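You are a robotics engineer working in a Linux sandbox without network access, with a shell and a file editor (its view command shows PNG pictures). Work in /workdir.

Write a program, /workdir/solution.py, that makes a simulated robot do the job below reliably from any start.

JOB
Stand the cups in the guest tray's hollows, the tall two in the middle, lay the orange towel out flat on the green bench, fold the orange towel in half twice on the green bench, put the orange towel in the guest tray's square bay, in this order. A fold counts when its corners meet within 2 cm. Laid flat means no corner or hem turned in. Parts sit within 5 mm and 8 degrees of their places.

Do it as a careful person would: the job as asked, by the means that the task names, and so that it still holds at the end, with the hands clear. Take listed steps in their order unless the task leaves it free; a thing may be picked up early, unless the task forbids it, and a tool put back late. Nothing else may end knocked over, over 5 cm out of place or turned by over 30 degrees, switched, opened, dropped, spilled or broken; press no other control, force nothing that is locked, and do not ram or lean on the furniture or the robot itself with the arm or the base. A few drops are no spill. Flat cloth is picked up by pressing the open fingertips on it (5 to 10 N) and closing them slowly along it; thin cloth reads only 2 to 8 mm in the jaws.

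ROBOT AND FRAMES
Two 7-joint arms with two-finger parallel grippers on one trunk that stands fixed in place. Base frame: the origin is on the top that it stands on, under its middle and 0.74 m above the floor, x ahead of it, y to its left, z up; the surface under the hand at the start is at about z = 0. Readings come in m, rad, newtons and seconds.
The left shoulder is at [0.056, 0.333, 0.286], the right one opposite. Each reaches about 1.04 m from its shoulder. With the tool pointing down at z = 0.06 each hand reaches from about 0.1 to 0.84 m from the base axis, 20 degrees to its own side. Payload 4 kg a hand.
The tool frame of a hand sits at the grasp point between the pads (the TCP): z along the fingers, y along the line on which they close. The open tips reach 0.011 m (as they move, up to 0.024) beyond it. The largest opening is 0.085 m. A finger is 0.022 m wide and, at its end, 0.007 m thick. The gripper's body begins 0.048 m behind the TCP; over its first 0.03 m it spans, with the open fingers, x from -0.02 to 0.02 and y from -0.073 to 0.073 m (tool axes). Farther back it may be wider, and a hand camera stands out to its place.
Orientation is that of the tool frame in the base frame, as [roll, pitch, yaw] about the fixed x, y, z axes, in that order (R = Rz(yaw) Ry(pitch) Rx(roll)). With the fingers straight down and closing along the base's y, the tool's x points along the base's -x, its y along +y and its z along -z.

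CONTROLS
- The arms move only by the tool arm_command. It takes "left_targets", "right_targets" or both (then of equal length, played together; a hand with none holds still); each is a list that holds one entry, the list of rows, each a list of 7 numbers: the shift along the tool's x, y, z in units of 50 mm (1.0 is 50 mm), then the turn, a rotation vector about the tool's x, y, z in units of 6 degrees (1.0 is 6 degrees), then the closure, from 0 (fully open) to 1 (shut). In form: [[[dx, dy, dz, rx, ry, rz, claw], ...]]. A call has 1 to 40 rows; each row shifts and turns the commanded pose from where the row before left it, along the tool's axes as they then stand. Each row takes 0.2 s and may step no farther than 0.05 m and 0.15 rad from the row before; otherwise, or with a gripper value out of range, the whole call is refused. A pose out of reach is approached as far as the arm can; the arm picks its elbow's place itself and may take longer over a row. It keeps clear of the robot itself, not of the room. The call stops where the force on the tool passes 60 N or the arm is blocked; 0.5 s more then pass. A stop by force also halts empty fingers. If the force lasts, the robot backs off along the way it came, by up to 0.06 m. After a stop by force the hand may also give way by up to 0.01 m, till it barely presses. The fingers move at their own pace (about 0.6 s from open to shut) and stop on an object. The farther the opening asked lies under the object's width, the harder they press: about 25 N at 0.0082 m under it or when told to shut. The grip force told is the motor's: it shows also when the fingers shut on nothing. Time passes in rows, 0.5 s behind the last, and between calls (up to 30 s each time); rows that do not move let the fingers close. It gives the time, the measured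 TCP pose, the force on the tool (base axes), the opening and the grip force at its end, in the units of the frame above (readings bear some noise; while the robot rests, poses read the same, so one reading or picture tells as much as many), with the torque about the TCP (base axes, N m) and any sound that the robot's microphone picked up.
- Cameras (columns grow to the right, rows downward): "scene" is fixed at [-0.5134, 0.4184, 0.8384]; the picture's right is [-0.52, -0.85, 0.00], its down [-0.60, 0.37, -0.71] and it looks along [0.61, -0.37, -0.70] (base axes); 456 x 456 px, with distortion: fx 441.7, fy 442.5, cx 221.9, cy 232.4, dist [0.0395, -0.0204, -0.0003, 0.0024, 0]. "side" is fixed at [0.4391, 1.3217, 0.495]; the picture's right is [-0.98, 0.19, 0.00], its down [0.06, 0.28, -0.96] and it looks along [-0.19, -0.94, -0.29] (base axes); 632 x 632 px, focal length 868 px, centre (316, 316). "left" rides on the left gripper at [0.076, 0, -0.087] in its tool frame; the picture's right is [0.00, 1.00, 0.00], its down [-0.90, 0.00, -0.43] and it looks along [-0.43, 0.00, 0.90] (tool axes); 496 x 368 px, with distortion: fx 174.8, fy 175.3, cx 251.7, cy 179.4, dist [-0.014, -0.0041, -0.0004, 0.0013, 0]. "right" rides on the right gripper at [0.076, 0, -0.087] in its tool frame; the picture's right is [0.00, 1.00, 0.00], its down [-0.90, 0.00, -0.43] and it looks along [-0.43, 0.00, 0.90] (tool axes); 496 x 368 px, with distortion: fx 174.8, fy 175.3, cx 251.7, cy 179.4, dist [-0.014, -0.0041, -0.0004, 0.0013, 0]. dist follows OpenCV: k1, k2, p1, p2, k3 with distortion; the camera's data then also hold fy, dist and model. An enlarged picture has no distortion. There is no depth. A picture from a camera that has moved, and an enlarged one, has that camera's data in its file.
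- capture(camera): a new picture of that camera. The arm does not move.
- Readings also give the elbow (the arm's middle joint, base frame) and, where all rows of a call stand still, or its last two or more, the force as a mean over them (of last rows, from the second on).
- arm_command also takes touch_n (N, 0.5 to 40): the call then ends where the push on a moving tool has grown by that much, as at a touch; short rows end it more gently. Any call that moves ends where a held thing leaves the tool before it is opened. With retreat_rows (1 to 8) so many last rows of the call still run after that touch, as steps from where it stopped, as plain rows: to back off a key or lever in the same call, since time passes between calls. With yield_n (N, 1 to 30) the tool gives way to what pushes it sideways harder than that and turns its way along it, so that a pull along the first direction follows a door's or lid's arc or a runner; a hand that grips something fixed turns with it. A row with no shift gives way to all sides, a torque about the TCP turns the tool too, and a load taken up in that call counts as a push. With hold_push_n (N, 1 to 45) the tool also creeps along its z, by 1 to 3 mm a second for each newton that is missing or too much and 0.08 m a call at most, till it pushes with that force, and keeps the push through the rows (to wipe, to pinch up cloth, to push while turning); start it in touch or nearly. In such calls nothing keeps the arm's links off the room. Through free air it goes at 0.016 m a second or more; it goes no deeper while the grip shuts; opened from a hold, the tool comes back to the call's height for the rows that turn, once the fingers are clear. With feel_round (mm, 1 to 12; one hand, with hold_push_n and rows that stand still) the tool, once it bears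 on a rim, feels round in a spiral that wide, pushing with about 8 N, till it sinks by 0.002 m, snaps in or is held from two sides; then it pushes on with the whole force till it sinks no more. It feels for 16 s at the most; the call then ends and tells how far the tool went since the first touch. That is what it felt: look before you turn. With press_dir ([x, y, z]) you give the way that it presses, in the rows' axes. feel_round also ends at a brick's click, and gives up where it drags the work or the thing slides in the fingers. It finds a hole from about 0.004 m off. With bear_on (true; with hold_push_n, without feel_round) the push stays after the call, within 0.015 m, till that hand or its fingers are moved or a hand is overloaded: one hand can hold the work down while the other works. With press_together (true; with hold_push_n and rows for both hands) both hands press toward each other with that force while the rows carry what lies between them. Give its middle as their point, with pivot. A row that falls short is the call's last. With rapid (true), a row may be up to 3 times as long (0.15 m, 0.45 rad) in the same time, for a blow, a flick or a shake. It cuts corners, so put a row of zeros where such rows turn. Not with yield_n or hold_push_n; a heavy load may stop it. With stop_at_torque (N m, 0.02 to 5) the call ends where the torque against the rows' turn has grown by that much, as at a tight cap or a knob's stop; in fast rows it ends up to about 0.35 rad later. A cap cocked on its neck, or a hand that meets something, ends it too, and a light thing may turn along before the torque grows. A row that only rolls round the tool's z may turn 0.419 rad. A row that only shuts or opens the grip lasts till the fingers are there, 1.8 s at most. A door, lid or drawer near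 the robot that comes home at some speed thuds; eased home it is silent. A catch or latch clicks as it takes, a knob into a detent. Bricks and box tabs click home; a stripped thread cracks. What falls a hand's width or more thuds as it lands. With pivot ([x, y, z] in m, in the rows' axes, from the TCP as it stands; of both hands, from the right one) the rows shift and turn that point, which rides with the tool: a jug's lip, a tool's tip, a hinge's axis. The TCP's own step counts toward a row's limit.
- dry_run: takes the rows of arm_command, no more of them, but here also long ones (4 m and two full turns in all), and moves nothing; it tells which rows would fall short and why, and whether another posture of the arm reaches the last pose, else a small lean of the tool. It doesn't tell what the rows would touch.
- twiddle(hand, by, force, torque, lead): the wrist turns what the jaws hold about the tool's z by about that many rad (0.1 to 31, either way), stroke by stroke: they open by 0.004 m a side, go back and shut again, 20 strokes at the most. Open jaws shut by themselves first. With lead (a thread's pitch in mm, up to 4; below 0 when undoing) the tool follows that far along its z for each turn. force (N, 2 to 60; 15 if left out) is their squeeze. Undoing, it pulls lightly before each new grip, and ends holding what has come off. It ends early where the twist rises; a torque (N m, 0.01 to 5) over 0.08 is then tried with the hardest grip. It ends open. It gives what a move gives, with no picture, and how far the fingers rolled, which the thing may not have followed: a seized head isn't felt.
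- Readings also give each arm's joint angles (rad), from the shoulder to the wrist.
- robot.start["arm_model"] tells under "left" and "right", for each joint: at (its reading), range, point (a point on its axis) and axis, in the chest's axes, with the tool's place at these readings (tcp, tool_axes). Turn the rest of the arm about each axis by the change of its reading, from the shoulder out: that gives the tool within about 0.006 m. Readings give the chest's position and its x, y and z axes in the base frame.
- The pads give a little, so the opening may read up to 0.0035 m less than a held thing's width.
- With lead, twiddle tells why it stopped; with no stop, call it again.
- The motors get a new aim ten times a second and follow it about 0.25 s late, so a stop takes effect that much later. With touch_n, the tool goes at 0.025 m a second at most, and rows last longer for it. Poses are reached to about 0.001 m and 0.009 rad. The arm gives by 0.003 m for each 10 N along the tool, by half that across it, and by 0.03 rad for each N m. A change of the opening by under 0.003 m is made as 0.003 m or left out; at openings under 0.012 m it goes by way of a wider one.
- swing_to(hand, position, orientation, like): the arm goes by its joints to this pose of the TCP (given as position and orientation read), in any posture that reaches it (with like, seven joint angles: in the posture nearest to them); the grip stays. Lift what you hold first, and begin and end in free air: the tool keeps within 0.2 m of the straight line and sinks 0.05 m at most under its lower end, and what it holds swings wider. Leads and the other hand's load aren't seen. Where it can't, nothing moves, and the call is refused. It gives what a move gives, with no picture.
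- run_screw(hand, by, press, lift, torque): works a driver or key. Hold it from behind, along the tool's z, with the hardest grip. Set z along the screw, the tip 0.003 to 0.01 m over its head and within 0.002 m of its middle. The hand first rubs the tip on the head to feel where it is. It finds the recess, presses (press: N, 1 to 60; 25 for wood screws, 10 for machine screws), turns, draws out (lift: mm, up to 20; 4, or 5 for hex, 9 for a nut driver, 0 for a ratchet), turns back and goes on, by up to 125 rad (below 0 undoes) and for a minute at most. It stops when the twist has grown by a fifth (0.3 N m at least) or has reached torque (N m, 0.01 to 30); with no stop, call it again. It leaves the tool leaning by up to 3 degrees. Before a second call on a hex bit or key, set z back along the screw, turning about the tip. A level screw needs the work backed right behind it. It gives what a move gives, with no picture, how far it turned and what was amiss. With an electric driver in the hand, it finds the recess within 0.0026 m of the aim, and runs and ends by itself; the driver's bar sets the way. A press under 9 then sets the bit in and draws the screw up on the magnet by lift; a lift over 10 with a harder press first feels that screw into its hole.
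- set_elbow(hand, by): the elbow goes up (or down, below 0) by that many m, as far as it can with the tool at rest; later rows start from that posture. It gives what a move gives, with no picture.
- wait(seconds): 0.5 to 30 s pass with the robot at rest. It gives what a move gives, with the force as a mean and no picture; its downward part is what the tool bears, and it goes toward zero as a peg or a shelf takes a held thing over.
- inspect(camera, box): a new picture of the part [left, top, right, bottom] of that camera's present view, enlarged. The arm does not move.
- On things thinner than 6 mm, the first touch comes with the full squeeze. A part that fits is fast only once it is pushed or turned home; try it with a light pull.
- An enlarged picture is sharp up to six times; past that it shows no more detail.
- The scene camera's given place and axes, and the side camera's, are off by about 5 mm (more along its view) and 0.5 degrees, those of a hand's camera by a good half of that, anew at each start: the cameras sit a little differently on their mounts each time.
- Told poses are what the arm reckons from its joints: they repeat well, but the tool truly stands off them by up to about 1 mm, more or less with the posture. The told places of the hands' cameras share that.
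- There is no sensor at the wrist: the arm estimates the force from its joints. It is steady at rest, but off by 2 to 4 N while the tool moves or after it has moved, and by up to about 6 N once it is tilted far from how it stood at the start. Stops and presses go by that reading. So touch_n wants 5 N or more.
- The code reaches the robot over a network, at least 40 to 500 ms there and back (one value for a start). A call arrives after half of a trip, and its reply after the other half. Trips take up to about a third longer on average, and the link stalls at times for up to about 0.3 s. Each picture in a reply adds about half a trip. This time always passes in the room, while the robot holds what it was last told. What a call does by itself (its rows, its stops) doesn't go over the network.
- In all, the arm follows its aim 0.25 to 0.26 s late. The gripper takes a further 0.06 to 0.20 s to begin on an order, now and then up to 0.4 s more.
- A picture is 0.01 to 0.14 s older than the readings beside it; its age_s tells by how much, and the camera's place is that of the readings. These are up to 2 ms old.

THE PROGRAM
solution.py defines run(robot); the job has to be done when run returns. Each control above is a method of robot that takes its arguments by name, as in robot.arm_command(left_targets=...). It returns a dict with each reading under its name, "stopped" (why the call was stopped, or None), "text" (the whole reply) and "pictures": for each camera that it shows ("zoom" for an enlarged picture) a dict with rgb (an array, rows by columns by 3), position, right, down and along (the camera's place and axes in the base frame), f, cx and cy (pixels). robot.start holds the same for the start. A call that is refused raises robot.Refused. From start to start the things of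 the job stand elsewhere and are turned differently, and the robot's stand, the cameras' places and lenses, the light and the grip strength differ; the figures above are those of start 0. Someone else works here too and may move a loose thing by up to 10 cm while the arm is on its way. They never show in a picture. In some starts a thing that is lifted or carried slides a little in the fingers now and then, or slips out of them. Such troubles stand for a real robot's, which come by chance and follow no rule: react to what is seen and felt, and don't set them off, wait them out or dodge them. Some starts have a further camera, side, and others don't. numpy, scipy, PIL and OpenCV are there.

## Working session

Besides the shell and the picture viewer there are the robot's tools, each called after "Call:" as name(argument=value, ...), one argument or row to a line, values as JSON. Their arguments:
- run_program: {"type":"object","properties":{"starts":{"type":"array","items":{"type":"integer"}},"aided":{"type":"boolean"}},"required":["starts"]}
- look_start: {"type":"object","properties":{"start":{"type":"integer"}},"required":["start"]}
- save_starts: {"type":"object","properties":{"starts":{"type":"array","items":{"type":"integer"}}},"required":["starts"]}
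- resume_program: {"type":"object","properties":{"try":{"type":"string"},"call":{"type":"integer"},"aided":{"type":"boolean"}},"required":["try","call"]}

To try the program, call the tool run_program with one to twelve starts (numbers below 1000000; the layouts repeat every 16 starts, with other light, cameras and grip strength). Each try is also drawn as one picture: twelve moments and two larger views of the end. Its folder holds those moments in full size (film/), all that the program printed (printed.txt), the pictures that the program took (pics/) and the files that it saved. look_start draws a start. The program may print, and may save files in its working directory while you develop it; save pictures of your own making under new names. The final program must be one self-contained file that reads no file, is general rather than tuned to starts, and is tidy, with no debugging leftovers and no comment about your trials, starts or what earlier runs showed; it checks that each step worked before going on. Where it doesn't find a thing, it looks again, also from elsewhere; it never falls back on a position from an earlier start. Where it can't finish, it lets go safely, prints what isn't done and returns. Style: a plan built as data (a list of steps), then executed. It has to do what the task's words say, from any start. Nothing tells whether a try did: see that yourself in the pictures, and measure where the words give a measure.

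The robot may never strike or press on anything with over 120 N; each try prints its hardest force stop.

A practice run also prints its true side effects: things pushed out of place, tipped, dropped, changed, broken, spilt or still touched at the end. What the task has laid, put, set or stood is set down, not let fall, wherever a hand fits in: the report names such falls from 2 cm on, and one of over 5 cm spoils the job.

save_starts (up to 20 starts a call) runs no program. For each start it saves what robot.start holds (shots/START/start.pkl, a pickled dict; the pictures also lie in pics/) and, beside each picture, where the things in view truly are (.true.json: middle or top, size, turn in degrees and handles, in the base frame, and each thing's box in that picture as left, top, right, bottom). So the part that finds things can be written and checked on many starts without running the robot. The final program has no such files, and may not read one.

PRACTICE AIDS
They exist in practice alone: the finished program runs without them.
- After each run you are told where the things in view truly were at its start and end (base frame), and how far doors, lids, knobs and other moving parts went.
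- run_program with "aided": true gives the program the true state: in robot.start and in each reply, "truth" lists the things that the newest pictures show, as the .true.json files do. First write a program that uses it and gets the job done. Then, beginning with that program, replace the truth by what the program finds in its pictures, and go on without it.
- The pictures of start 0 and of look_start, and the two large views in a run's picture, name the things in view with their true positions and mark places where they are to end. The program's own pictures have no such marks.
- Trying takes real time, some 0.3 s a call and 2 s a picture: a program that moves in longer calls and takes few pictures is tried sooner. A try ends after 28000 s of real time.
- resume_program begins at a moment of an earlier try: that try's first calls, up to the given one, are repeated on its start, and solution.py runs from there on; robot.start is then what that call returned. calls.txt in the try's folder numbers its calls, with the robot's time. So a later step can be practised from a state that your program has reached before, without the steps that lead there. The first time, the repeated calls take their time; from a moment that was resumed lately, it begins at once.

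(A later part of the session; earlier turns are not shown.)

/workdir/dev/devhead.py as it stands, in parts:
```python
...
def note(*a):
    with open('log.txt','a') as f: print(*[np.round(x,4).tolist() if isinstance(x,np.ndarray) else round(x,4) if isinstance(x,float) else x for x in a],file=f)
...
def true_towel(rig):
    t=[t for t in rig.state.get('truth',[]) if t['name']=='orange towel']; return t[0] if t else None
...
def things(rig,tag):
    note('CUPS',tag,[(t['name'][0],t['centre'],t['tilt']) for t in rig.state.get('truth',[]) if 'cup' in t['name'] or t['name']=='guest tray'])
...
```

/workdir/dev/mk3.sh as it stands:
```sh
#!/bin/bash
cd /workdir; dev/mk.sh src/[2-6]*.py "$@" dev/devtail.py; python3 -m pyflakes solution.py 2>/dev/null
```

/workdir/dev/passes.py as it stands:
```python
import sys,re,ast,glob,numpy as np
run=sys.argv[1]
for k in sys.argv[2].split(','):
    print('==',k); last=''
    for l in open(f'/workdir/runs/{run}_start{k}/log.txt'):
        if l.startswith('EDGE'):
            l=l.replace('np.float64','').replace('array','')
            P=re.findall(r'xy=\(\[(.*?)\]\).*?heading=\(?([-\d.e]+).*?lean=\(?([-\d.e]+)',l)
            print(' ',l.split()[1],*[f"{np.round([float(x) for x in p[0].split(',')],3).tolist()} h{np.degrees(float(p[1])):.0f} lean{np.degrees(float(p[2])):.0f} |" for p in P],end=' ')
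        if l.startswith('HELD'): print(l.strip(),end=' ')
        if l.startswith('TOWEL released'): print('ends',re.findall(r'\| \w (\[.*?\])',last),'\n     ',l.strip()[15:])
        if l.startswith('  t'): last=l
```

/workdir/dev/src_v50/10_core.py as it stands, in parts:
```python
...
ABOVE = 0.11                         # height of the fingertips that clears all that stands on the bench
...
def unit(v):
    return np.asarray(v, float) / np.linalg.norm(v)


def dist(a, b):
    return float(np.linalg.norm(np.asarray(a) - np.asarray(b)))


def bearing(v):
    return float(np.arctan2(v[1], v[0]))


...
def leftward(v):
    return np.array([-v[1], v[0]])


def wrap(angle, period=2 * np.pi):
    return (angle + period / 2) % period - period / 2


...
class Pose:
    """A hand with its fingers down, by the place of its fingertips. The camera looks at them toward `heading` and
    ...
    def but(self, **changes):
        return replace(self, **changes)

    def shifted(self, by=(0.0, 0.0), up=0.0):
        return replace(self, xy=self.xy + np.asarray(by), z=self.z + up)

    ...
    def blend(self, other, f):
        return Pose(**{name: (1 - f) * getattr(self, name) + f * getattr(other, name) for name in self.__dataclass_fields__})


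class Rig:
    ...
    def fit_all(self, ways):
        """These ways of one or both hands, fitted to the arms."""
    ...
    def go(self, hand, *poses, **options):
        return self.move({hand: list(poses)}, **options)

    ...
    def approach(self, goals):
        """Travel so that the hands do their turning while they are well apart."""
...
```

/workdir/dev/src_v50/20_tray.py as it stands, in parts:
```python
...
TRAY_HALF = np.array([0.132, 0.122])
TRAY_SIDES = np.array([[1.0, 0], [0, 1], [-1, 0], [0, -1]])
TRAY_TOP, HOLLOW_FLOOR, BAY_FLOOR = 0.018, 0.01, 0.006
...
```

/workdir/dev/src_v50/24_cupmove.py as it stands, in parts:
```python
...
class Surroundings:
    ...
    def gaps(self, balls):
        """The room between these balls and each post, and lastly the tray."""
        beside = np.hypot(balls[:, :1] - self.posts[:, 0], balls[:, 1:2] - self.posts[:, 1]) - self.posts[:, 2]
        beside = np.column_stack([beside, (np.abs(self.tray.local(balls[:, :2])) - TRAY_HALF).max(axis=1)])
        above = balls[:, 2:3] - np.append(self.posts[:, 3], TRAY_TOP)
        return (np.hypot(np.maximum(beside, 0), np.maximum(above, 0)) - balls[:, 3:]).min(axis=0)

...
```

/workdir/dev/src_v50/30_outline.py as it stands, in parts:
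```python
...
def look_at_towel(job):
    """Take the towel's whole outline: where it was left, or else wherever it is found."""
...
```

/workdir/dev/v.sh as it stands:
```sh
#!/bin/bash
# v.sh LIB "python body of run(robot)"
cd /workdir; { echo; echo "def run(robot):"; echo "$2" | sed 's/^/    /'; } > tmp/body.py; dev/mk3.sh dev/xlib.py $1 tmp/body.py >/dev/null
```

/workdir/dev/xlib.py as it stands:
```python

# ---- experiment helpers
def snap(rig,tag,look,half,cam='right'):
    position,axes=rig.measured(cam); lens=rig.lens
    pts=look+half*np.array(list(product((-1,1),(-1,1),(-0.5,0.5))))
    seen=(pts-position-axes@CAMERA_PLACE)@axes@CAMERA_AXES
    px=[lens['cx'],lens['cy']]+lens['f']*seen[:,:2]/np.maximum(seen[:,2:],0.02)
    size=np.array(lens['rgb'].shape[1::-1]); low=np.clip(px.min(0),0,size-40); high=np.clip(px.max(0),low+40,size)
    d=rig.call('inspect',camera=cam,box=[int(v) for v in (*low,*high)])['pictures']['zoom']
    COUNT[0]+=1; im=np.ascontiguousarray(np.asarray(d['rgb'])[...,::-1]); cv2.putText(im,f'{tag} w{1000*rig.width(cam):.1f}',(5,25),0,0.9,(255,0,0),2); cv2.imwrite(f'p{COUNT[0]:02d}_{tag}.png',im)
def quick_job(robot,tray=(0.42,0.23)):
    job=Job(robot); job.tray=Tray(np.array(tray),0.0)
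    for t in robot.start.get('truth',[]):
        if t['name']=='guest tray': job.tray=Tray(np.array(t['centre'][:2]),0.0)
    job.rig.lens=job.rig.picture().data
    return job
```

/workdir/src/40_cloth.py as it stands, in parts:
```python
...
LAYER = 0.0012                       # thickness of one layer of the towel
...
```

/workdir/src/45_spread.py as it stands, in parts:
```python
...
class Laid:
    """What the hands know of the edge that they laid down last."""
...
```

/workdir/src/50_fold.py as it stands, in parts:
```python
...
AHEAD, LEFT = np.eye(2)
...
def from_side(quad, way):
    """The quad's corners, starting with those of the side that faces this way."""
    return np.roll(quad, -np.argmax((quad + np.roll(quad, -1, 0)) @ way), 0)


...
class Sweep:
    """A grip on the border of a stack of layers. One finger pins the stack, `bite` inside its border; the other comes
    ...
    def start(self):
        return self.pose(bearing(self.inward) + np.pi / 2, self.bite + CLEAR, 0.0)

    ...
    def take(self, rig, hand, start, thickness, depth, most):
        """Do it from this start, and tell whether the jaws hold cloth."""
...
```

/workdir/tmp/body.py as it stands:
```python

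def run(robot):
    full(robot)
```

```bash
cd /workdir; python3 dev/trk.py 053 | grep -vE "viewed|SIZE" | cut -c1-110
```

```text
053_start49
  fold1    [-10, 2, 2] [-6, 3, 2]
    HELD [0.0031]
  2        [377, -232, 2] [-10, 3, 1] [-3, -9, 14] [8, 1, 16] top 0.038 gap 24/18
  combed   [374, -231, 2] [-10, 2, 1] [-3, -12, 13] [6, -3, 13] top 0.035 gap 21/17
  2        [374, -231, 2] [-10, 2, 1] [-3, -12, 13] [6, -3, 13] top 0.035 gap 21/17
    VAR 0.023 0.056 0.0
    HELD [0.0048]
  pinched  [375, -219, 1] [-10, 3, 2] [-3, -12, 10] [8, 0, 15] top 0.041 gap 22/18
  laid     [389, -210, 3] [-11, 1, 1] [-16, 51, 7] [-5, 62, 13] top 0.034 gap 64/62
  free     [391, -234, 3] [-11, 1, 1] [-16, 51, 9] [-7, 62, 12] top 0.04 gap 64/62
  2        [391, -234, 3] [-11, 1, 1] [-16, 51, 9] [-7, 62, 12] top 0.04 gap 64/62
    VAR 0.023 0.056 0.0
    HELD [0.0059]
  pinched  [392, -235, 3] [-11, 2, 1] [-17, 54, 4] [4, 71, 9] top 0.048 gap 72/71
  laid     [458, 61, 1] [-11, 2, 1] [-70, 132, 20] [-33, 167, 30] top 0.043 gap 173/170
  free     [463, 46, 2] [-11, 1, 0] [-68, 107, 24] [-64, 189, 27] top 0.04 gap 201/200
  bay      [463, 46, 2] [-11, 1, 0] [-68, 107, 24] [-64, 189, 27] top 0.04 gap 201/200
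    BAY [31, -65] [20, -58] 21
  bay      [396, 118, 21] [-9, 5, -3] [-29, 115, -4] [-4, 199, 5] top 0.041 gap 199/199
    BAY [0, -4] [-8, 8] 2
053_start50
  fold1    [4, -4, 1] [2, -7, 11]
    HELD [0.0029]
  2        [485, -210, 1] [4, -4, 1] [-2, -12, 4] [-4, 0, 14] top 0.036 gap 16/12
  combed   [485, -210, 1] [4, -4, 1] [-3, -12, 4] [-3, 0, 13] top 0.032 gap 15/12
  2        [485, -210, 1] [4, -4, 1] [-3, -12, 4] [-3, 0, 13] top 0.032 gap 15/12
    VAR 0.016 0.066 -0.0
    HELD [0.0113]
  pinched  [484, -192, 1] [3, -3, 1] [-3, -8, 5] [-4, 7, 8] top 0.041 gap 15/15
  laid     [485, -167, 1] [0, -1, 2] [-5, 40, 7] [-2, 55, 10] top 0.038 gap 57/56
  free     [484, -145, 1] [0, -2, 1] [0, 18, 4] [-2, 14, 12] top 0.026 gap 20/20
  2        [484, -145, 1] [0, -2, 1] [0, 18, 4] [-2, 14, 12] top 0.026 gap 20/20
    VAR 0.016 0.066 -0.0
    HELD [0.0052]
  pinched  [488, -119, 1] [1, 0, 2] [-3, 21, 4] [-8, 17, 11] top 0.048 gap 22/21
  laid     [517, 185, 7] [2, 2, 2] [0, 27, 4] [-3, 24, 10] top 0.048 gap 27/27
  free     [518, 169, 7] [0, 0, 2] [0, 24, 4] [-4, 14, 12] top 0.036 gap 24/24
  bay      [518, 169, 7] [0, 0, 2] [0, 24, 4] [-4, 14, 12] top 0.036 gap 24/24
    BAY [-3, 5] [-1, 7] 0
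  bay      [519, 162, 7] [0, 1, 2] [0, 24, 4] [-4, 14, 11] top 0.03 gap 24/24
    BAY [-1, 0] [1, 4] 0
053_start51
  fold1    [4, -2, 1] [1, -7, 6]
    HELD [0.0028]
  2        [481, -216, 1] [2, -3, 1] [-3, -4, 3] [-3, -1, 11] top 0.016 gap 11/5
  combed   [481, -215, 1] [2, -3, 1] [-3, -4, 3] [-3, -1, 11] top 0.016 gap 11/5
  2        [481, -215, 1] [2, -3, 1] [-3, -4, 3] [-3, -1, 11] top 0.016 gap 11/5
    VAR 0.023 0.066 -0.0
    HELD [0.0052]
  pinched  [482, -191, 1] [7, 8, 1] [3, 7, 4] [2, 14, 6] top 0.045 gap 15/14
  laid     [481, -109, 1] [3, -6, 1] [-1, -9, 4] [-1, 0, 8] top 0.038 gap 10/9
  free     [481, -124, 1] [0, -18, 0] [-2, -20, 1] [-1, -14, 8] top 0.021 gap 20/20
  2        [481, -124, 1] [0, -18, 0] [-2, -20, 1] [-1, -14, 8] top 0.021 gap 20/20
    VAR 0.023 0.066 -0.0
    HELD [0.008]
  pinched  [480, -107, 1] [-10, -16, 0] [-13, -18, 1] [-12, -13, 4] top 0.045 gap 22/22
  laid     [517, 200, 7] [0, -1, 1] [-3, -6, 3] [-1, 2, 5] top 0.049 gap 8/8
  free     [515, 174, 7] [0, -1, 1] [-3, -5, 3] [-3, -3, 9] top 0.029 gap 10/6
  bay      [515, 174, 7] [0, -1, 1] [-3, -5, 3] [-3, -3, 9] top 0.029 gap 10/6
    BAY [-2, 7] [-1, 4] 1
  bay      [519, 166, 7] [0, -1, 1] [-2, -6, 3] [-3, -3, 9] top 0.022 gap 10/6
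    BAY [0, 0] [1, -3] 0
053_start52
  fold1    [4, 2, 4] [-2, 0, 10]
    HELD [0.0101]
  fold1    [3, 1, 4] [0, -12, 26]
    HELD [0.0032]
  2        [483, -215, 1] [2, 2, 1] [-5, -14, 4] [-8, -4, 10] top 0.032 gap 18/17
  combed   [482, -214, 1] [2, 2, 1] [-4, -14, 3] [-8, -3, 10] top 0.027 gap 17/17
  2        [482, -214, 1] [2, 2, 1] [-4, -14, 3] [-8, -3, 10] top 0.027 gap 17/17
    VAR 0.016 0.056 -0.015
    HELD [0.0072]
  pinched  [482, -183, 1] [2, 1, 1] [-4, -16, 3] [-4, 3, 10] top 0.047 gap 20/19
  laid     [482, -112, 1] [2, 2, 1] [-3, -17, 1] [-5, 1, 10] top 0.042 gap 20/20
  free     [482, -127, 1] [2, 2, 1] [-4, -17, 1] [-7, -4, 7] top 0.029 gap 20/20
  2        [482, -127, 1] [2, 2, 1] [-4, -17, 1] [-7, -4, 7] top 0.029 gap 20/20
    VAR 0.016 0.056 -0.015
    HELD [0.008]
  pinched  [487, -111, 1] [2, 2, 1] [-4, -17, 1] [-5, 5, 6] top 0.043 gap 23/22
  laid     [532, 124, 7] [0, 1, 5] [-3, 65, 4] [-7, 80, 5] top 0.039 gap 80/80
  free     [531, 121, 7] [1, 1, 4] [-1, 53, 25] [-5, 65, 17] top 0.037 gap 67/65
  bay      [531, 121, 7] [1, 1, 4] [-1, 53, 25] [-5, 65, 17] top 0.037 gap 67/65
    BAY [8, -41] [11, -33] 4
  bay      [521, 134, 7] [-1, 1, 2] [-1, 68, 7] [-4, 84, 7] top 0.032 gap 84/84
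    BAY [1, -10] [4, 0] 0
053_start53
053_start54
053_start55
  fold1    [9, 8, 1] [8, 5, 1]
    HELD [0.0036]
  2        [481, -244, 1] [10, 5, 2] [0, -6, 17] [-9, 8, 18] top 0.038 gap 25/19
  combed   [481, -242, 1] [9, 6, 2] [2, -9, 14] [-7, 6, 16] top 0.036 gap 21/17
  2        [481, -242, 1] [9, 6, 2] [2, -9, 14] [-7, 6, 16] top 0.036 gap 21/17
    VAR 0.023 0.066 -0.015
    HELD [0.0096]
  pinched  [484, -215, 1] [9, 5, 2] [2, -9, 14] [-10, 4, 17] top 0.037 gap 24/19
  laid     [484, -217, 1] [9, 5, 3] [15, 30, 6] [-1, 44, 11] top 0.042 gap 45/44
  free     [479, -244, 1] [9, 5, 3] [17, 28, 8] [1, 42, 12] top 0.038 gap 44/42
  2        [479, -244, 1] [9, 5, 3] [17, 28, 8] [1, 42, 12] top 0.038 gap 44/42
    VAR 0.023 0.066 -0.015
    HELD [0.0069]
  pinched  [480, -253, 1] [9, 5, 1] [-2, 43, 11] [-9, 66, 19] top 0.051 gap 69/67
  laid     [524, 89, 12] [8, 11, 9] [-16, 99, 6] [-16, 128, 6] top 0.049 gap 129/129
  free     [524, 89, 12] [8, 11, 9] [1, 104, 4] [-8, 132, 7] top 0.041 gap 132/132
  bay      [524, 89, 12] [8, 11, 9] [1, 104, 4] [-8, 132, 7] top 0.041 gap 132/132
    BAY [3, -44] [9, -32] 6
  bay      [509, 121, 7] [9, 12, 2] [11, 101, 7] [8, 134, 8] top 0.045 gap 134/134
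    BAY [0, -13] [8, 9] -7
053_start56
  fold1    [2, 0, 1] [-3, -4, 2]
    HELD [0.0076]
  fold1    [1, -1, 1] [-5, 4, 7]
    HELD [0.0036]
  2        [482, -239, 1] [2, -2, 1] [-9, 9, 25] [-2, 11, 19] top 0.038 gap 29/16
  combed   [481, -239, 1] [2, -1, 1] [1, -3, 21] [0, 7, 16] top 0.037 gap 21/10
  2        [481, -239, 1] [2, -1, 1] [1, -3, 21] [0, 7, 16] top 0.037 gap 21/10
    VAR 0.016 0.056 -0.0
    HELD [0.0088]
  pinched  [480, -224, 1] [3, 4, 1] [3, 3, 21] [2, 11, 13] top 0.048 gap 21/11
  laid     [475, -206, 1] [16, 36, 0] [8, 53, 16] [7, 67, 15] top 0.039 gap 69/67
  free     [481, -227, 1] [11, 33, 0] [2, 49, 19] [1, 63, 16] top 0.043 gap 65/63
  2        [481, -227, 1] [11, 33, 0] [2, 49, 19] [1, 63, 16] top 0.043 gap 65/63
    VAR 0.016 0.056 -0.0
    HELD [0.0053]
  pinched  [484, -219, 1] [8, 33, 0] [-15, 53, 23] [-15, 60, 13] top 0.052 gap 63/62
  laid     [487, 112, 32] [15, 16, -25] [-5, 104, -2] [21, 126, -14] top 0.052 gap 129/128
  free     [488, 114, 33] [13, 13, -26] [-9, 74, -5] [20, 93, -19] top 0.053 gap 97/95
  bay      [488, 114, 33] [13, 13, -26] [-9, 74, -5] [20, 93, -19] top 0.053 gap 97/95
    BAY [-18, -41] [-10, -28] -4
  bay      [513, 137, 8] [11, 32, -1] [-18, 96, 14] [7, 120, 5] top 0.051 gap 120/120
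    BAY [0, -2] [4, 11] -6
053_start57
  fold1    [5, -3, 2] [5, -5, 12]
    HELD [0.0032]
  2        [463, -139, 1] [4, -4, 1] [0, 0, 10] [-6, 5, 10] top 0.031 gap 16/13
  combed   [462, -137, 1] [4, -4, 1] [0, 0, 10] [-5, 5, 10] top 0.028 gap 16/13
  2        [462, -137, 1] [4, -4, 1] [0, 0, 10] [-5, 5, 10] top 0.028 gap 16/13
    VAR 0.023 0.056 -0.0
    HELD [0.0032]
  free     [462, -134, 1] [5, -3, 1] [0, 1, 11] [0, 16, 12] top 0.027 gap 23/20
  2        [462, -134, 1] [5, -3, 1] [0, 1, 11] [0, 16, 12] top 0.027 gap 23/20
    VAR 0.023 0.056 -0.0
    HELD [0.0076]
  pinched  [463, -120, 1] [4, -3, 1] [-4, 3, 11] [-7, 19, 13] top 0.042 gap 27/25
  laid     [457, 322, 7] [8, -1, 1] [1, 6, 10] [1, 22, 12] top 0.045 gap 26/24
  free     [452, 301, 7] [7, -2, 1] [1, 6, 10] [3, 21, 11] top 0.036 gap 25/23
  bay      [452, 301, 7] [7, -2, 1] [1, 6, 10] [3, 21, 11] top 0.036 gap 25/23
    BAY [-5, -7] [-2, -4] -4
  bay      [464, 311, 7] [8, -1, 1] [1, 6, 10] [2, 21, 11] top 0.033 gap 25/23
    BAY [0, -3] [3, 0] 2
053_start61
053_start62
  fold1    [-10, 0, 1] [-7, -1, 1]
    HELD [0.0045]
  2        [383, -240, 1] [-10, -1, 2] [-6, -4, 16] [0, 1, 20] top 0.022 gap 21/10
  combed   [372, -255, 1] [-10, -1, 1] [-17, -12, 10] [-22, -11, 12] top 0.02 gap 27/25
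  2        [372, -255, 1] [-10, -1, 1] [-17, -12, 10] [-22, -11, 12] top 0.02 gap 27/25
    VAR 0.016 0.066 0.015
    HELD [0.0039]
  pinched  [369, -252, 1] [-10, 4, 0] [-15, -5, 11] [-18, 10, 17] top 0.053 gap 27/21
  laid     [366, -182, 3] [-18, 31, -1] [-24, 19, 9] [-26, 29, 14] top 0.047 gap 41/39
  free     [364, -195, 2] [-19, 31, 1] [-22, -2, 6] [-21, -2, 8] top 0.033 gap 36/36
  2        [364, -195, 2] [-19, 31, 1] [-22, -2, 6] [-21, -2, 8] top 0.033 gap 36/36
    VAR 0.016 0.066 0.015
    HELD [0.0059]
  pinched  [363, -184, 2] [-19, 29, 1] [-21, 1, 9] [-17, 7, 11] top 0.054 gap 35/35
  laid     [387, 182, 9] [-11, 28, -1] [-23, 12, 6] [-18, 18, 11] top 0.054 gap 30/30
  free     [388, 154, 9] [-11, 28, -1] [-23, 11, 6] [-19, 16, 10] top 0.045 gap 30/30
  bay      [388, 154, 9] [-11, 28, -1] [-23, 11, 6] [-19, 16, 10] top 0.045 gap 30/30
    BAY [-10, -14] [-11, -11] 0
  bay      [401, 165, 9] [-13, 27, -1] [-24, 10, 5] [-22, 16, 10] top 0.039 gap 30/30
    BAY [1, 0] [-1, 4] 4
053_start63
  fold1    [5, -2, 1] [-6, -10, 9]
    HELD [0.0028]
  2        [487, -215, 1] [6, -2, 2] [-4, -6, 5] [3, -3, 9] top 0.021 gap 11/11
  combed   [486, -215, 1] [5, -2, 2] [-4, -7, 4] [3, -3, 9] top 0.02 gap 10/10
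  2        [486, -215, 1] [5, -2, 2] [-4, -7, 4] [3, -3, 9] top 0.02 gap 10/10
    VAR 0.023 0.066 -0.015
    HELD [0.0072]
  pinched  [487, -188, 1] [4, 0, 2] [-5, -4, 2] [3, 1, 7] top 0.044 gap 11/10
  laid     [489, -102, 1] [4, -2, 1] [-5, -9, 1] [0, -9, 2] top 0.044 gap 11/11
  free     [488, -127, 1] [5, -5, 1] [-6, -14, 4] [-1, -12, 10] top 0.02 gap 16/15
  2        [488, -127, 1] [5, -5, 1] [-6, -14, 4] [-1, -12, 10] top 0.02 gap 16/15
    VAR 0.023 0.066 -0.015
    HELD [0.0072]
  pinched  [490, -104, 1] [4, -3, 1] [-6, -9, 2] [0, -4, 4] top 0.047 gap 12/12
  laid     [511, 202, 7] [8, 0, 1] [-2, -5, 3] [3, -4, 4] top 0.056 gap 11/11
  free     [510, 180, 7] [7, 0, 2] [-2, -4, 4] [-4, -12, 6] top 0.032 gap 17/16
  bay      [510, 180, 7] [7, 0, 2] [-2, -4, 4] [-4, -12, 6] top 0.032 gap 17/16
    BAY [-4, 3] [-2, 8] -5
  bay      [514, 179, 7] [7, -1, 2] [-3, -10, 3] [-2, -13, 6] top 0.027 gap 16/15
    BAY [-1, 1] [1, 6] -4
```

```bash
cd /workdir && cat > dev/x12.py <<'EOF'

def packet_job(robot,folds=2):
    job=quick_job(robot); job.folds=folds
    t=true_towel(job.rig); job.towel_left=(np.array(t['centre'][:2]),0.14 if folds==2 else 0.18)
    C=np.array(t['own_corners']); job.laid=Laid(job.work,-np.sign(C[:,0].mean()-t['centre'][0]),False)
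    look_at_towel(job); job.open_corner=C[:,:2].mean(0); return job
def carry(job,bite=0.029,aside=0.025,depth=0.004,bay=True,most=0.03):
    rig=job.rig; note('VAR carry',bite,aside,depth)
    way = max(TRAY_SIDES @ job.tray.axes, key=lambda side: side @ LEFT)
    a, b, c, d = from_side(job.towel.quad, way)
    aside*=job.laid.onward
    sweep = Sweep((a + b) / 2+aside*unit(b-a), leftward(unit(b - a)), bite, 2 * LAYER)
    lifted = Pose(sweep.pin + 0.02 * way, 0.015, sweep.start.heading, 0.0)
    end = Pose(job.tray.bay + way * (dist(a + b, c + d) / 4 - bite + 0.012)+aside*leftward(way) if bay else sweep.pin+0.09*way, 0.01+BAY_FLOOR*bay,
               lifted.heading + wrap(bearing(-way) - bearing(sweep.inward)), 0.0)
    rim = (end.xy - job.tray.centre) @ way + TRAY_HALF[1] if bay else 0.02
    apart = end.shifted(way * 0.012).but(opening=0.04)
    off = [end.blend(apart, 0.5), apart, apart, apart, apart.shifted(up=0.02), apart.shifted(up=0.08)]
    poses = rig.fit_all({"left": [sweep.start, lifted] + [end.shifted(-way * run).but(z=z) for run, z in (
        (rim + 0.04, 0.04), (max(rim - 0.03,0.04), 0.04), (0.03, 0.028), (0, end.z))]+off})["left"]
    if not sweep.take(rig, "left", poses[0], 2.7 * LAYER, depth, most): return
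    job.towel_left = (job.tray.bay if bay else job.towel.centre+0.09*way), 0.14
    rig.go("left", *poses[1:], step=0.015); gaps(rig, 'free')
def brush(job,z,floor,opening=0.06,aside=0.0,outside=0.02,tag='brushed'):
    rig=job.rig; t=true_towel(rig); note('VAR brush',z,opening,aside,outside)
    c=np.array(t['centre'][:2])+[-job.laid.onward*aside,0]
    a,b=c+[0,0.072+outside],c-[0,0.085]
    ps=rig.fit_all({'left':[Pose(p,h,np.pi/2,opening) for p,h in ((a,ABOVE),(a,floor+z+0.02),(a,floor+z),(b,floor+z),(b,floor+z+0.08))]})['left']
    rig.approach({'left':ps[0]}); rig.go('left',*ps[1:],step=0.015); gaps(rig,tag)
def finish(job):
    look_at_towel(job); things(job.rig,'end')
def brushes(job):
    carry(job,bay=False)
    brush(job,0.016,0.0); brush(job,0.012,0.0); brush(job,0.009,0.0); brush(job,0.007,0.0,outside=-0.015)
EOF
dev/v.sh dev/x12.py "job=packet_job(robot); brushes(job); finish(job)"; grep -nE "TROUBLE|MOVE|SEEN" runs/053_start54/log.txt | cut -c1-220 | head -12; for s in 53 57; do grep -B6 TROUBLE runs/053_start$s/log.txt | cut -c1-330; done; python3 dev/passes.py 053 | cut -c1-200
```

```text
18:SEEN 0 [(1.0, 'l', [0.0736, 0.2314], 0.0), (0.99, 'l', [0.1078, -0.0159], 0.0), (0.98, 't', [0.1863, 0.2261], 0.0), (0.93, 't', [0.1988, 0.1284], 0.0)]
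20:MOVE tall [0.1988, 0.1284] [0.2771, 0.2032] [8.0, -15.0, -15.0] 0.8855
38:SEEN 1 [(1.0, 'l', [0.0739, 0.2317], 0.0), (0.99, 'l', [0.108, -0.0157], 0.0), (0.98, 't', [0.1866, 0.2263], 0.0), (0.97, 't', [0.2776, 0.2027], 0.01)]
40:MOVE tall [0.1866, 0.2263] [0.2772, 0.2572] [23.0, 295.0, 285.0] 0.9603
60:SEEN 2 [(1.0, 'l', [0.0732, 0.2316], 0.0), (0.99, 'l', [0.1075, -0.0159], 0.0), (0.98, 't', [0.2772, 0.2023], 0.01), (0.97, 't', [0.2778, 0.2574], 0.01)]
62:MOVE low [0.1075, -0.0159] [0.2773, 0.3182] [-16.0, 165.0, 115.0] 2.0427
81:SEEN 3 [(1.0, 'l', [0.0739, 0.2314], 0.0), (0.99, 't', [0.2772, 0.2027], 0.01), (0.99, 't', [0.2777, 0.2577], 0.01), (0.96, 'l', [0.2786, 0.3171], 0.01)]
83:TROUBLE stand the cups in the tray the hand has no room to take a cup
87:SEEN 3 [(1.0, 'l', [0.2788, 0.3168], 0.01), (1.0, 'l', [0.0739, 0.2314], 0.0), (0.99, 't', [0.2774, 0.2026], 0.01), (0.96, 't', [0.2778, 0.2575], 0.01)]
89:TROUBLE stand the cups in the tray the hand has no room to take a cup
93:SEEN 3 [(1.0, 'l', [0.2788, 0.3172], 0.01), (1.0, 'l', [0.0738, 0.2317], 0.0), (1.0, 't', [0.2774, 0.2029], 0.01), (0.96, 't', [0.2779, 0.2579], 0.01)]
95:TROUBLE stand the cups in the tray the hand has no room to take a cup
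TOWEL hang [[0.588, 0.033, 0.291], [0.623, -0.171, 0.226], [0.558, -0.083, 0.253], [0.666, 0.012, 0.126]] 0.2 0.332
  t 333.7 arm | l [0.5929,0.0454,0.3294] F[-3.2,-2.6,-2.2] w0.0024 g25.9 ez0.60 q[0.4,0.7,-0.3,0.7,0.2,1.6,2.6] | r [0.5949,-0.2035,0.329] F[0.3,5.0,0.3] w0.0024 g25.8 ez0.63 q[0.4,0.6,0.4,1.0,-0.2,1.6,2.0] stopped in row 9 (left hand): the force on the tool changed by as much as was asked; the c 
SPAN 0.2484
  t 338.3 arm | l [0.3074,0.0457,0.0544] F[-2.7,-1.0,-0.2] w0.0024 g25.6 ez0.64 q[0.7,0.6,-0.2,2.1,0.3,0.5,2.0] | r [0.3045,-0.2026,0.0555] F[2.9,4.3,-0.6] w0.0024 g25.9 ez0.67 q[0.6,0.4,0.2,2.4,-0.3,0.3,1.9]  
  t 341.3 arm | l [0.266,0.0449,0.0257] F[0.2,-1.5,1.4] w0.0024 g25.7 ez0.63 q[0.8,0.6,-0.2,2.2,0.3,0.4,1.9] | r [0.2652,-0.2027,0.028] F[2.0,5.4,1.8] w0.0024 g26.0 ez0.65 q[0.6,0.5,0.1,2.5,-0.3,0.1,1.9]  
  t 349.2 arm | l [0.2647,0.0622,0.0243] F[-1.7,-1.8,4.6] w0.0351 g0.8 ez0.63 q[0.8,0.6,-0.2,2.2,0.3,0.3,1.9] | r [0.2526,-0.2087,0.0253] F[0.0,2.2,8.8] w0.0357 g1.5 ez0.42 q[-0.3,1.3,-1.5,2.5,1.4,1.3,-0.1]  {'right hand out of reach, approached as far as the arm can': 'row 5 (row 5: joint 4 at its end (1 is at the shoulder); sh
TROUBLE lay the towel flat an arm did not get to its pose
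FIT 0.0004 0.0007 [134] True
  t 171.2 arm | l [0.1174,0.1187,0.2311] F[-0.7,-0.1,-0.2] w0.0832 g0.0 ez0.66 q[-0.3,-0.5,-1.1,2.2,-0.4,1.2,2.3] | r [0.3799,-0.4797,0.2306] F[0.5,2.3,3.0] w0.0851 g0.1 ez0.70 q[-0.1,0.2,0.4,1.9,-0.1,1.0,3.0]  
SEEN 3 [(0.99, 'l', [0.2766, 0.2921], 0.01), (0.99, 'l', [0.2768, 0.4687], 0.01), (0.96, 't', [0.2748, 0.4082], 0.01), (0.89, 't', [0.1065, 0.2319], 0.0)]
CUPS seen [('l', [0.277, 0.292, 0.024], 0), ('t', [0.275, 0.408, 0.035], 0), ('t', [0.106, 0.231, 0.025], 0), ('l', [0.276, 0.468, 0.024], 0), ('g', [0.37, 0.38, 0.009], 0)]
MOVE tall [0.1065, 0.2319] [0.2761, 0.3536] [40.0, -15.0, 85.0] 1.4747
  t 176.1 arm | l [0.1491,0.21,0.1304] F[-2.0,-3.4,-1.7] w0.056 g0.1 ez0.66 q[-2.6,-0.5,-3.1,2.2,-0.2,1.1,3.1] | r [0.38,-0.4797,0.2307] F[0.6,2.3,3.0] w0.0851 g0.0 ez0.70 q[-0.1,0.2,0.4,1.9,-0.1,1.0,3.0]  {'left hand out of reach, approached as far as the arm can': 'row 11 (row 11: joint 3, 7 at its end (1 is at the shoulder); 
TROUBLE stand the cups in the tray an arm did not get to its poseTraceback (most recent call last):
  File "/workdir/dev/passes.py", line 3, in <module>
    for k in sys.argv[2].split(','):
             ~~~~~~~~^^^
IndexError: list index out of range
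```

Call:
resume_program(
  try="041_start10",
  call=53,
  aided=true,
)

```text
start 10: the program ran to its end; ended at 192 s after 14 calls; force stops 0; side effects: none; picture: runs/054_start10/film.png
truly, at the start (base frame, m): low tasting cup middle [0.24, 0.305, 0.014], turned 94.0 degrees; tall aroma cup middle [0.233, 0.245, 0.025], turned -179.0 degrees; tall aroma cup middle [0.215, 0.121, 0.025], turned -152.0 degrees; low tasting cup middle [0.048, 0.151, 0.014], turned 37.0 degrees; orange towel middle [0.375, -0.149, 0.015], its own corners [[0.401, -0.065, 0.002], [0.353, -0.127, 0.001], [0.272, -0.215, 0.001], [0.48, -0.139, 0.002]], 24% lying open; green bench top [0.345, -0.195, 0.0], turned -90.0 degrees; guest tray's square bay top [0.452, 0.23, 0.006], turned -90.0 degrees; guest tray middle [0.42, 0.23, 0.009], turned -90.0 degrees
truly, at the end (base frame, m): low tasting cup middle [0.24, 0.305, 0.014], turned 94.0 degrees; tall aroma cup middle [0.233, 0.245, 0.025], turned -179.0 degrees; tall aroma cup middle [0.215, 0.121, 0.025], turned -152.0 degrees; low tasting cup middle [0.048, 0.151, 0.014], turned 37.0 degrees; orange towel middle [0.425, -0.362, 0.005], its own corners [[0.488, -0.418, 0.008], [0.489, -0.429, 0.001], [0.493, -0.43, 0.003], [0.489, -0.42, 0.006]], 26% lying open; green bench top [0.345, -0.195, 0.0], turned -90.0 degrees; guest tray's square bay top [0.452, 0.23, 0.006], turned -90.0 degrees; folded teal t-shirt middle [0.33, -0.61, 0.031], turned -89.0 degrees; folded teal t-shirt middle [0.34, -0.606, 0.01], turned -91.0 degrees; teal t-shirt middle [0.629, -0.624, 0.032], its own corners (two of the hem, then the upper outer ends) [[0.611, -0.685, 0.007], [0.605, -0.625, 0.006], [0.609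, -0.542, 0.006], [0.662, -0.693, 0.006]], the middle of its top edge [0.649, -0.57, 0.011], 22% lying open; bamboo basket middle [0.62, -0.63, 0.03], turned -90.0 degrees
failed
```

```bash
cd /workdir; ls; ls dev src; wc -l src/*; python3 dev/trk.py 054
```

```text
__pycache__
dev
pics
runs
shots
solution.py
src
start0
tmp
dev:
c1.py
callno.py
core_v1.py
cv.py
cz.py
cz2.py
devhead.py
devtail.py
e1.py
e10.py
e10head.py
e10lib.py
e11.py
e12.py
e13.py
e14.py
e14lib.py
e15.py
e15lib.py
e16.py
e17.py
e17lib.py
e18.py
e19.py
e2.py
e20.py
e3.py
e4.py
e5.py
e6.py
e6lib.py
e7.py
e8.py
e9.py
f1.py
f1err.py
fake.py
fk.py
fk2.py
fk3.py
fk4.py
fk5.py
fk6.py
fk7.py
fk8.py
fold_midline.py
gapchk.py
kmont.py
lib0.py
mk.sh
mk2.sh
mk3.sh
mont.py
o9.py
off1.py
off2.py
off3.py
off4.py
off5.py
off6.py
off7.py
off8.py
pack.py
passes.py
pm.py
pm2.py
raw.py
rs.py
seq.py
sh.sh
slip.py
src_v23
src_v29
src_v30
src_v40
src_v41
src_v42
src_v50
sum10.py
sum9.py
tail.py
tips.py
trk.py
v.sh
x1.py
x10.py
x11.py
x12.py
x2.py
x3.py
x4.py
x5.py
x6.py
x7.py
x8.py
x9.py
xlib.py

src:
10_core.py
20_tray.py
22_cups.py
24_cupmove.py
26_cupdo.py
30_outline.py
40_cloth.py
45_spread.py
50_fold.py
60_plan.py
  485 src/10_core.py
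  169 src/20_tray.py
   82 src/22_cups.py
  107 src/24_cupmove.py
  119 src/26_cupdo.py
  151 src/30_outline.py
   55 src/40_cloth.py
  192 src/45_spread.py
  184 src/50_fold.py
   96 src/60_plan.py
 1640 total
054_start10
  2        [483, -219, 1] [5, -2, 3] [-2, 6, 7] [-2, 9, 9] top 0.018 gap 14/13
    SIZE [140, 141, 138, 139] [7, 2, 3, 3]
    VAR carry 0.029 0.025 0.004
    HELD [0.004]
  pinched  [475, -226, 1] [5, -3, 2] [0, 5, 5] [0, 8, 7] top 0.025 gap 13/12
  free     [495, -142, 1] [4, -2, 3] [-1, 10, 6] [-2, 13, 7] top 0.02 gap 17/16
    VAR brush 0.016 0.06 0.0 0.02
  brushed  [494, -147, 1] [4, -2, 2] [0, 9, 5] [-1, 11, 7] top 0.022 gap 15/14
    VAR brush 0.012 0.06 0.0 0.02
  brushed  [490, -287, 1] [4, -2, 2] [0, 9, 5] [-1, 10, 7] top 0.024 gap 14/13
    VAR brush 0.009 0.06 0.0 0.02
  brushed  [489, -429, 1] [4, -1, 2] [0, 9, 5] [-1, 11, 7] top 0.024 gap 14/13
    VAR brush 0.007 0.06 0.0 -0.015
```

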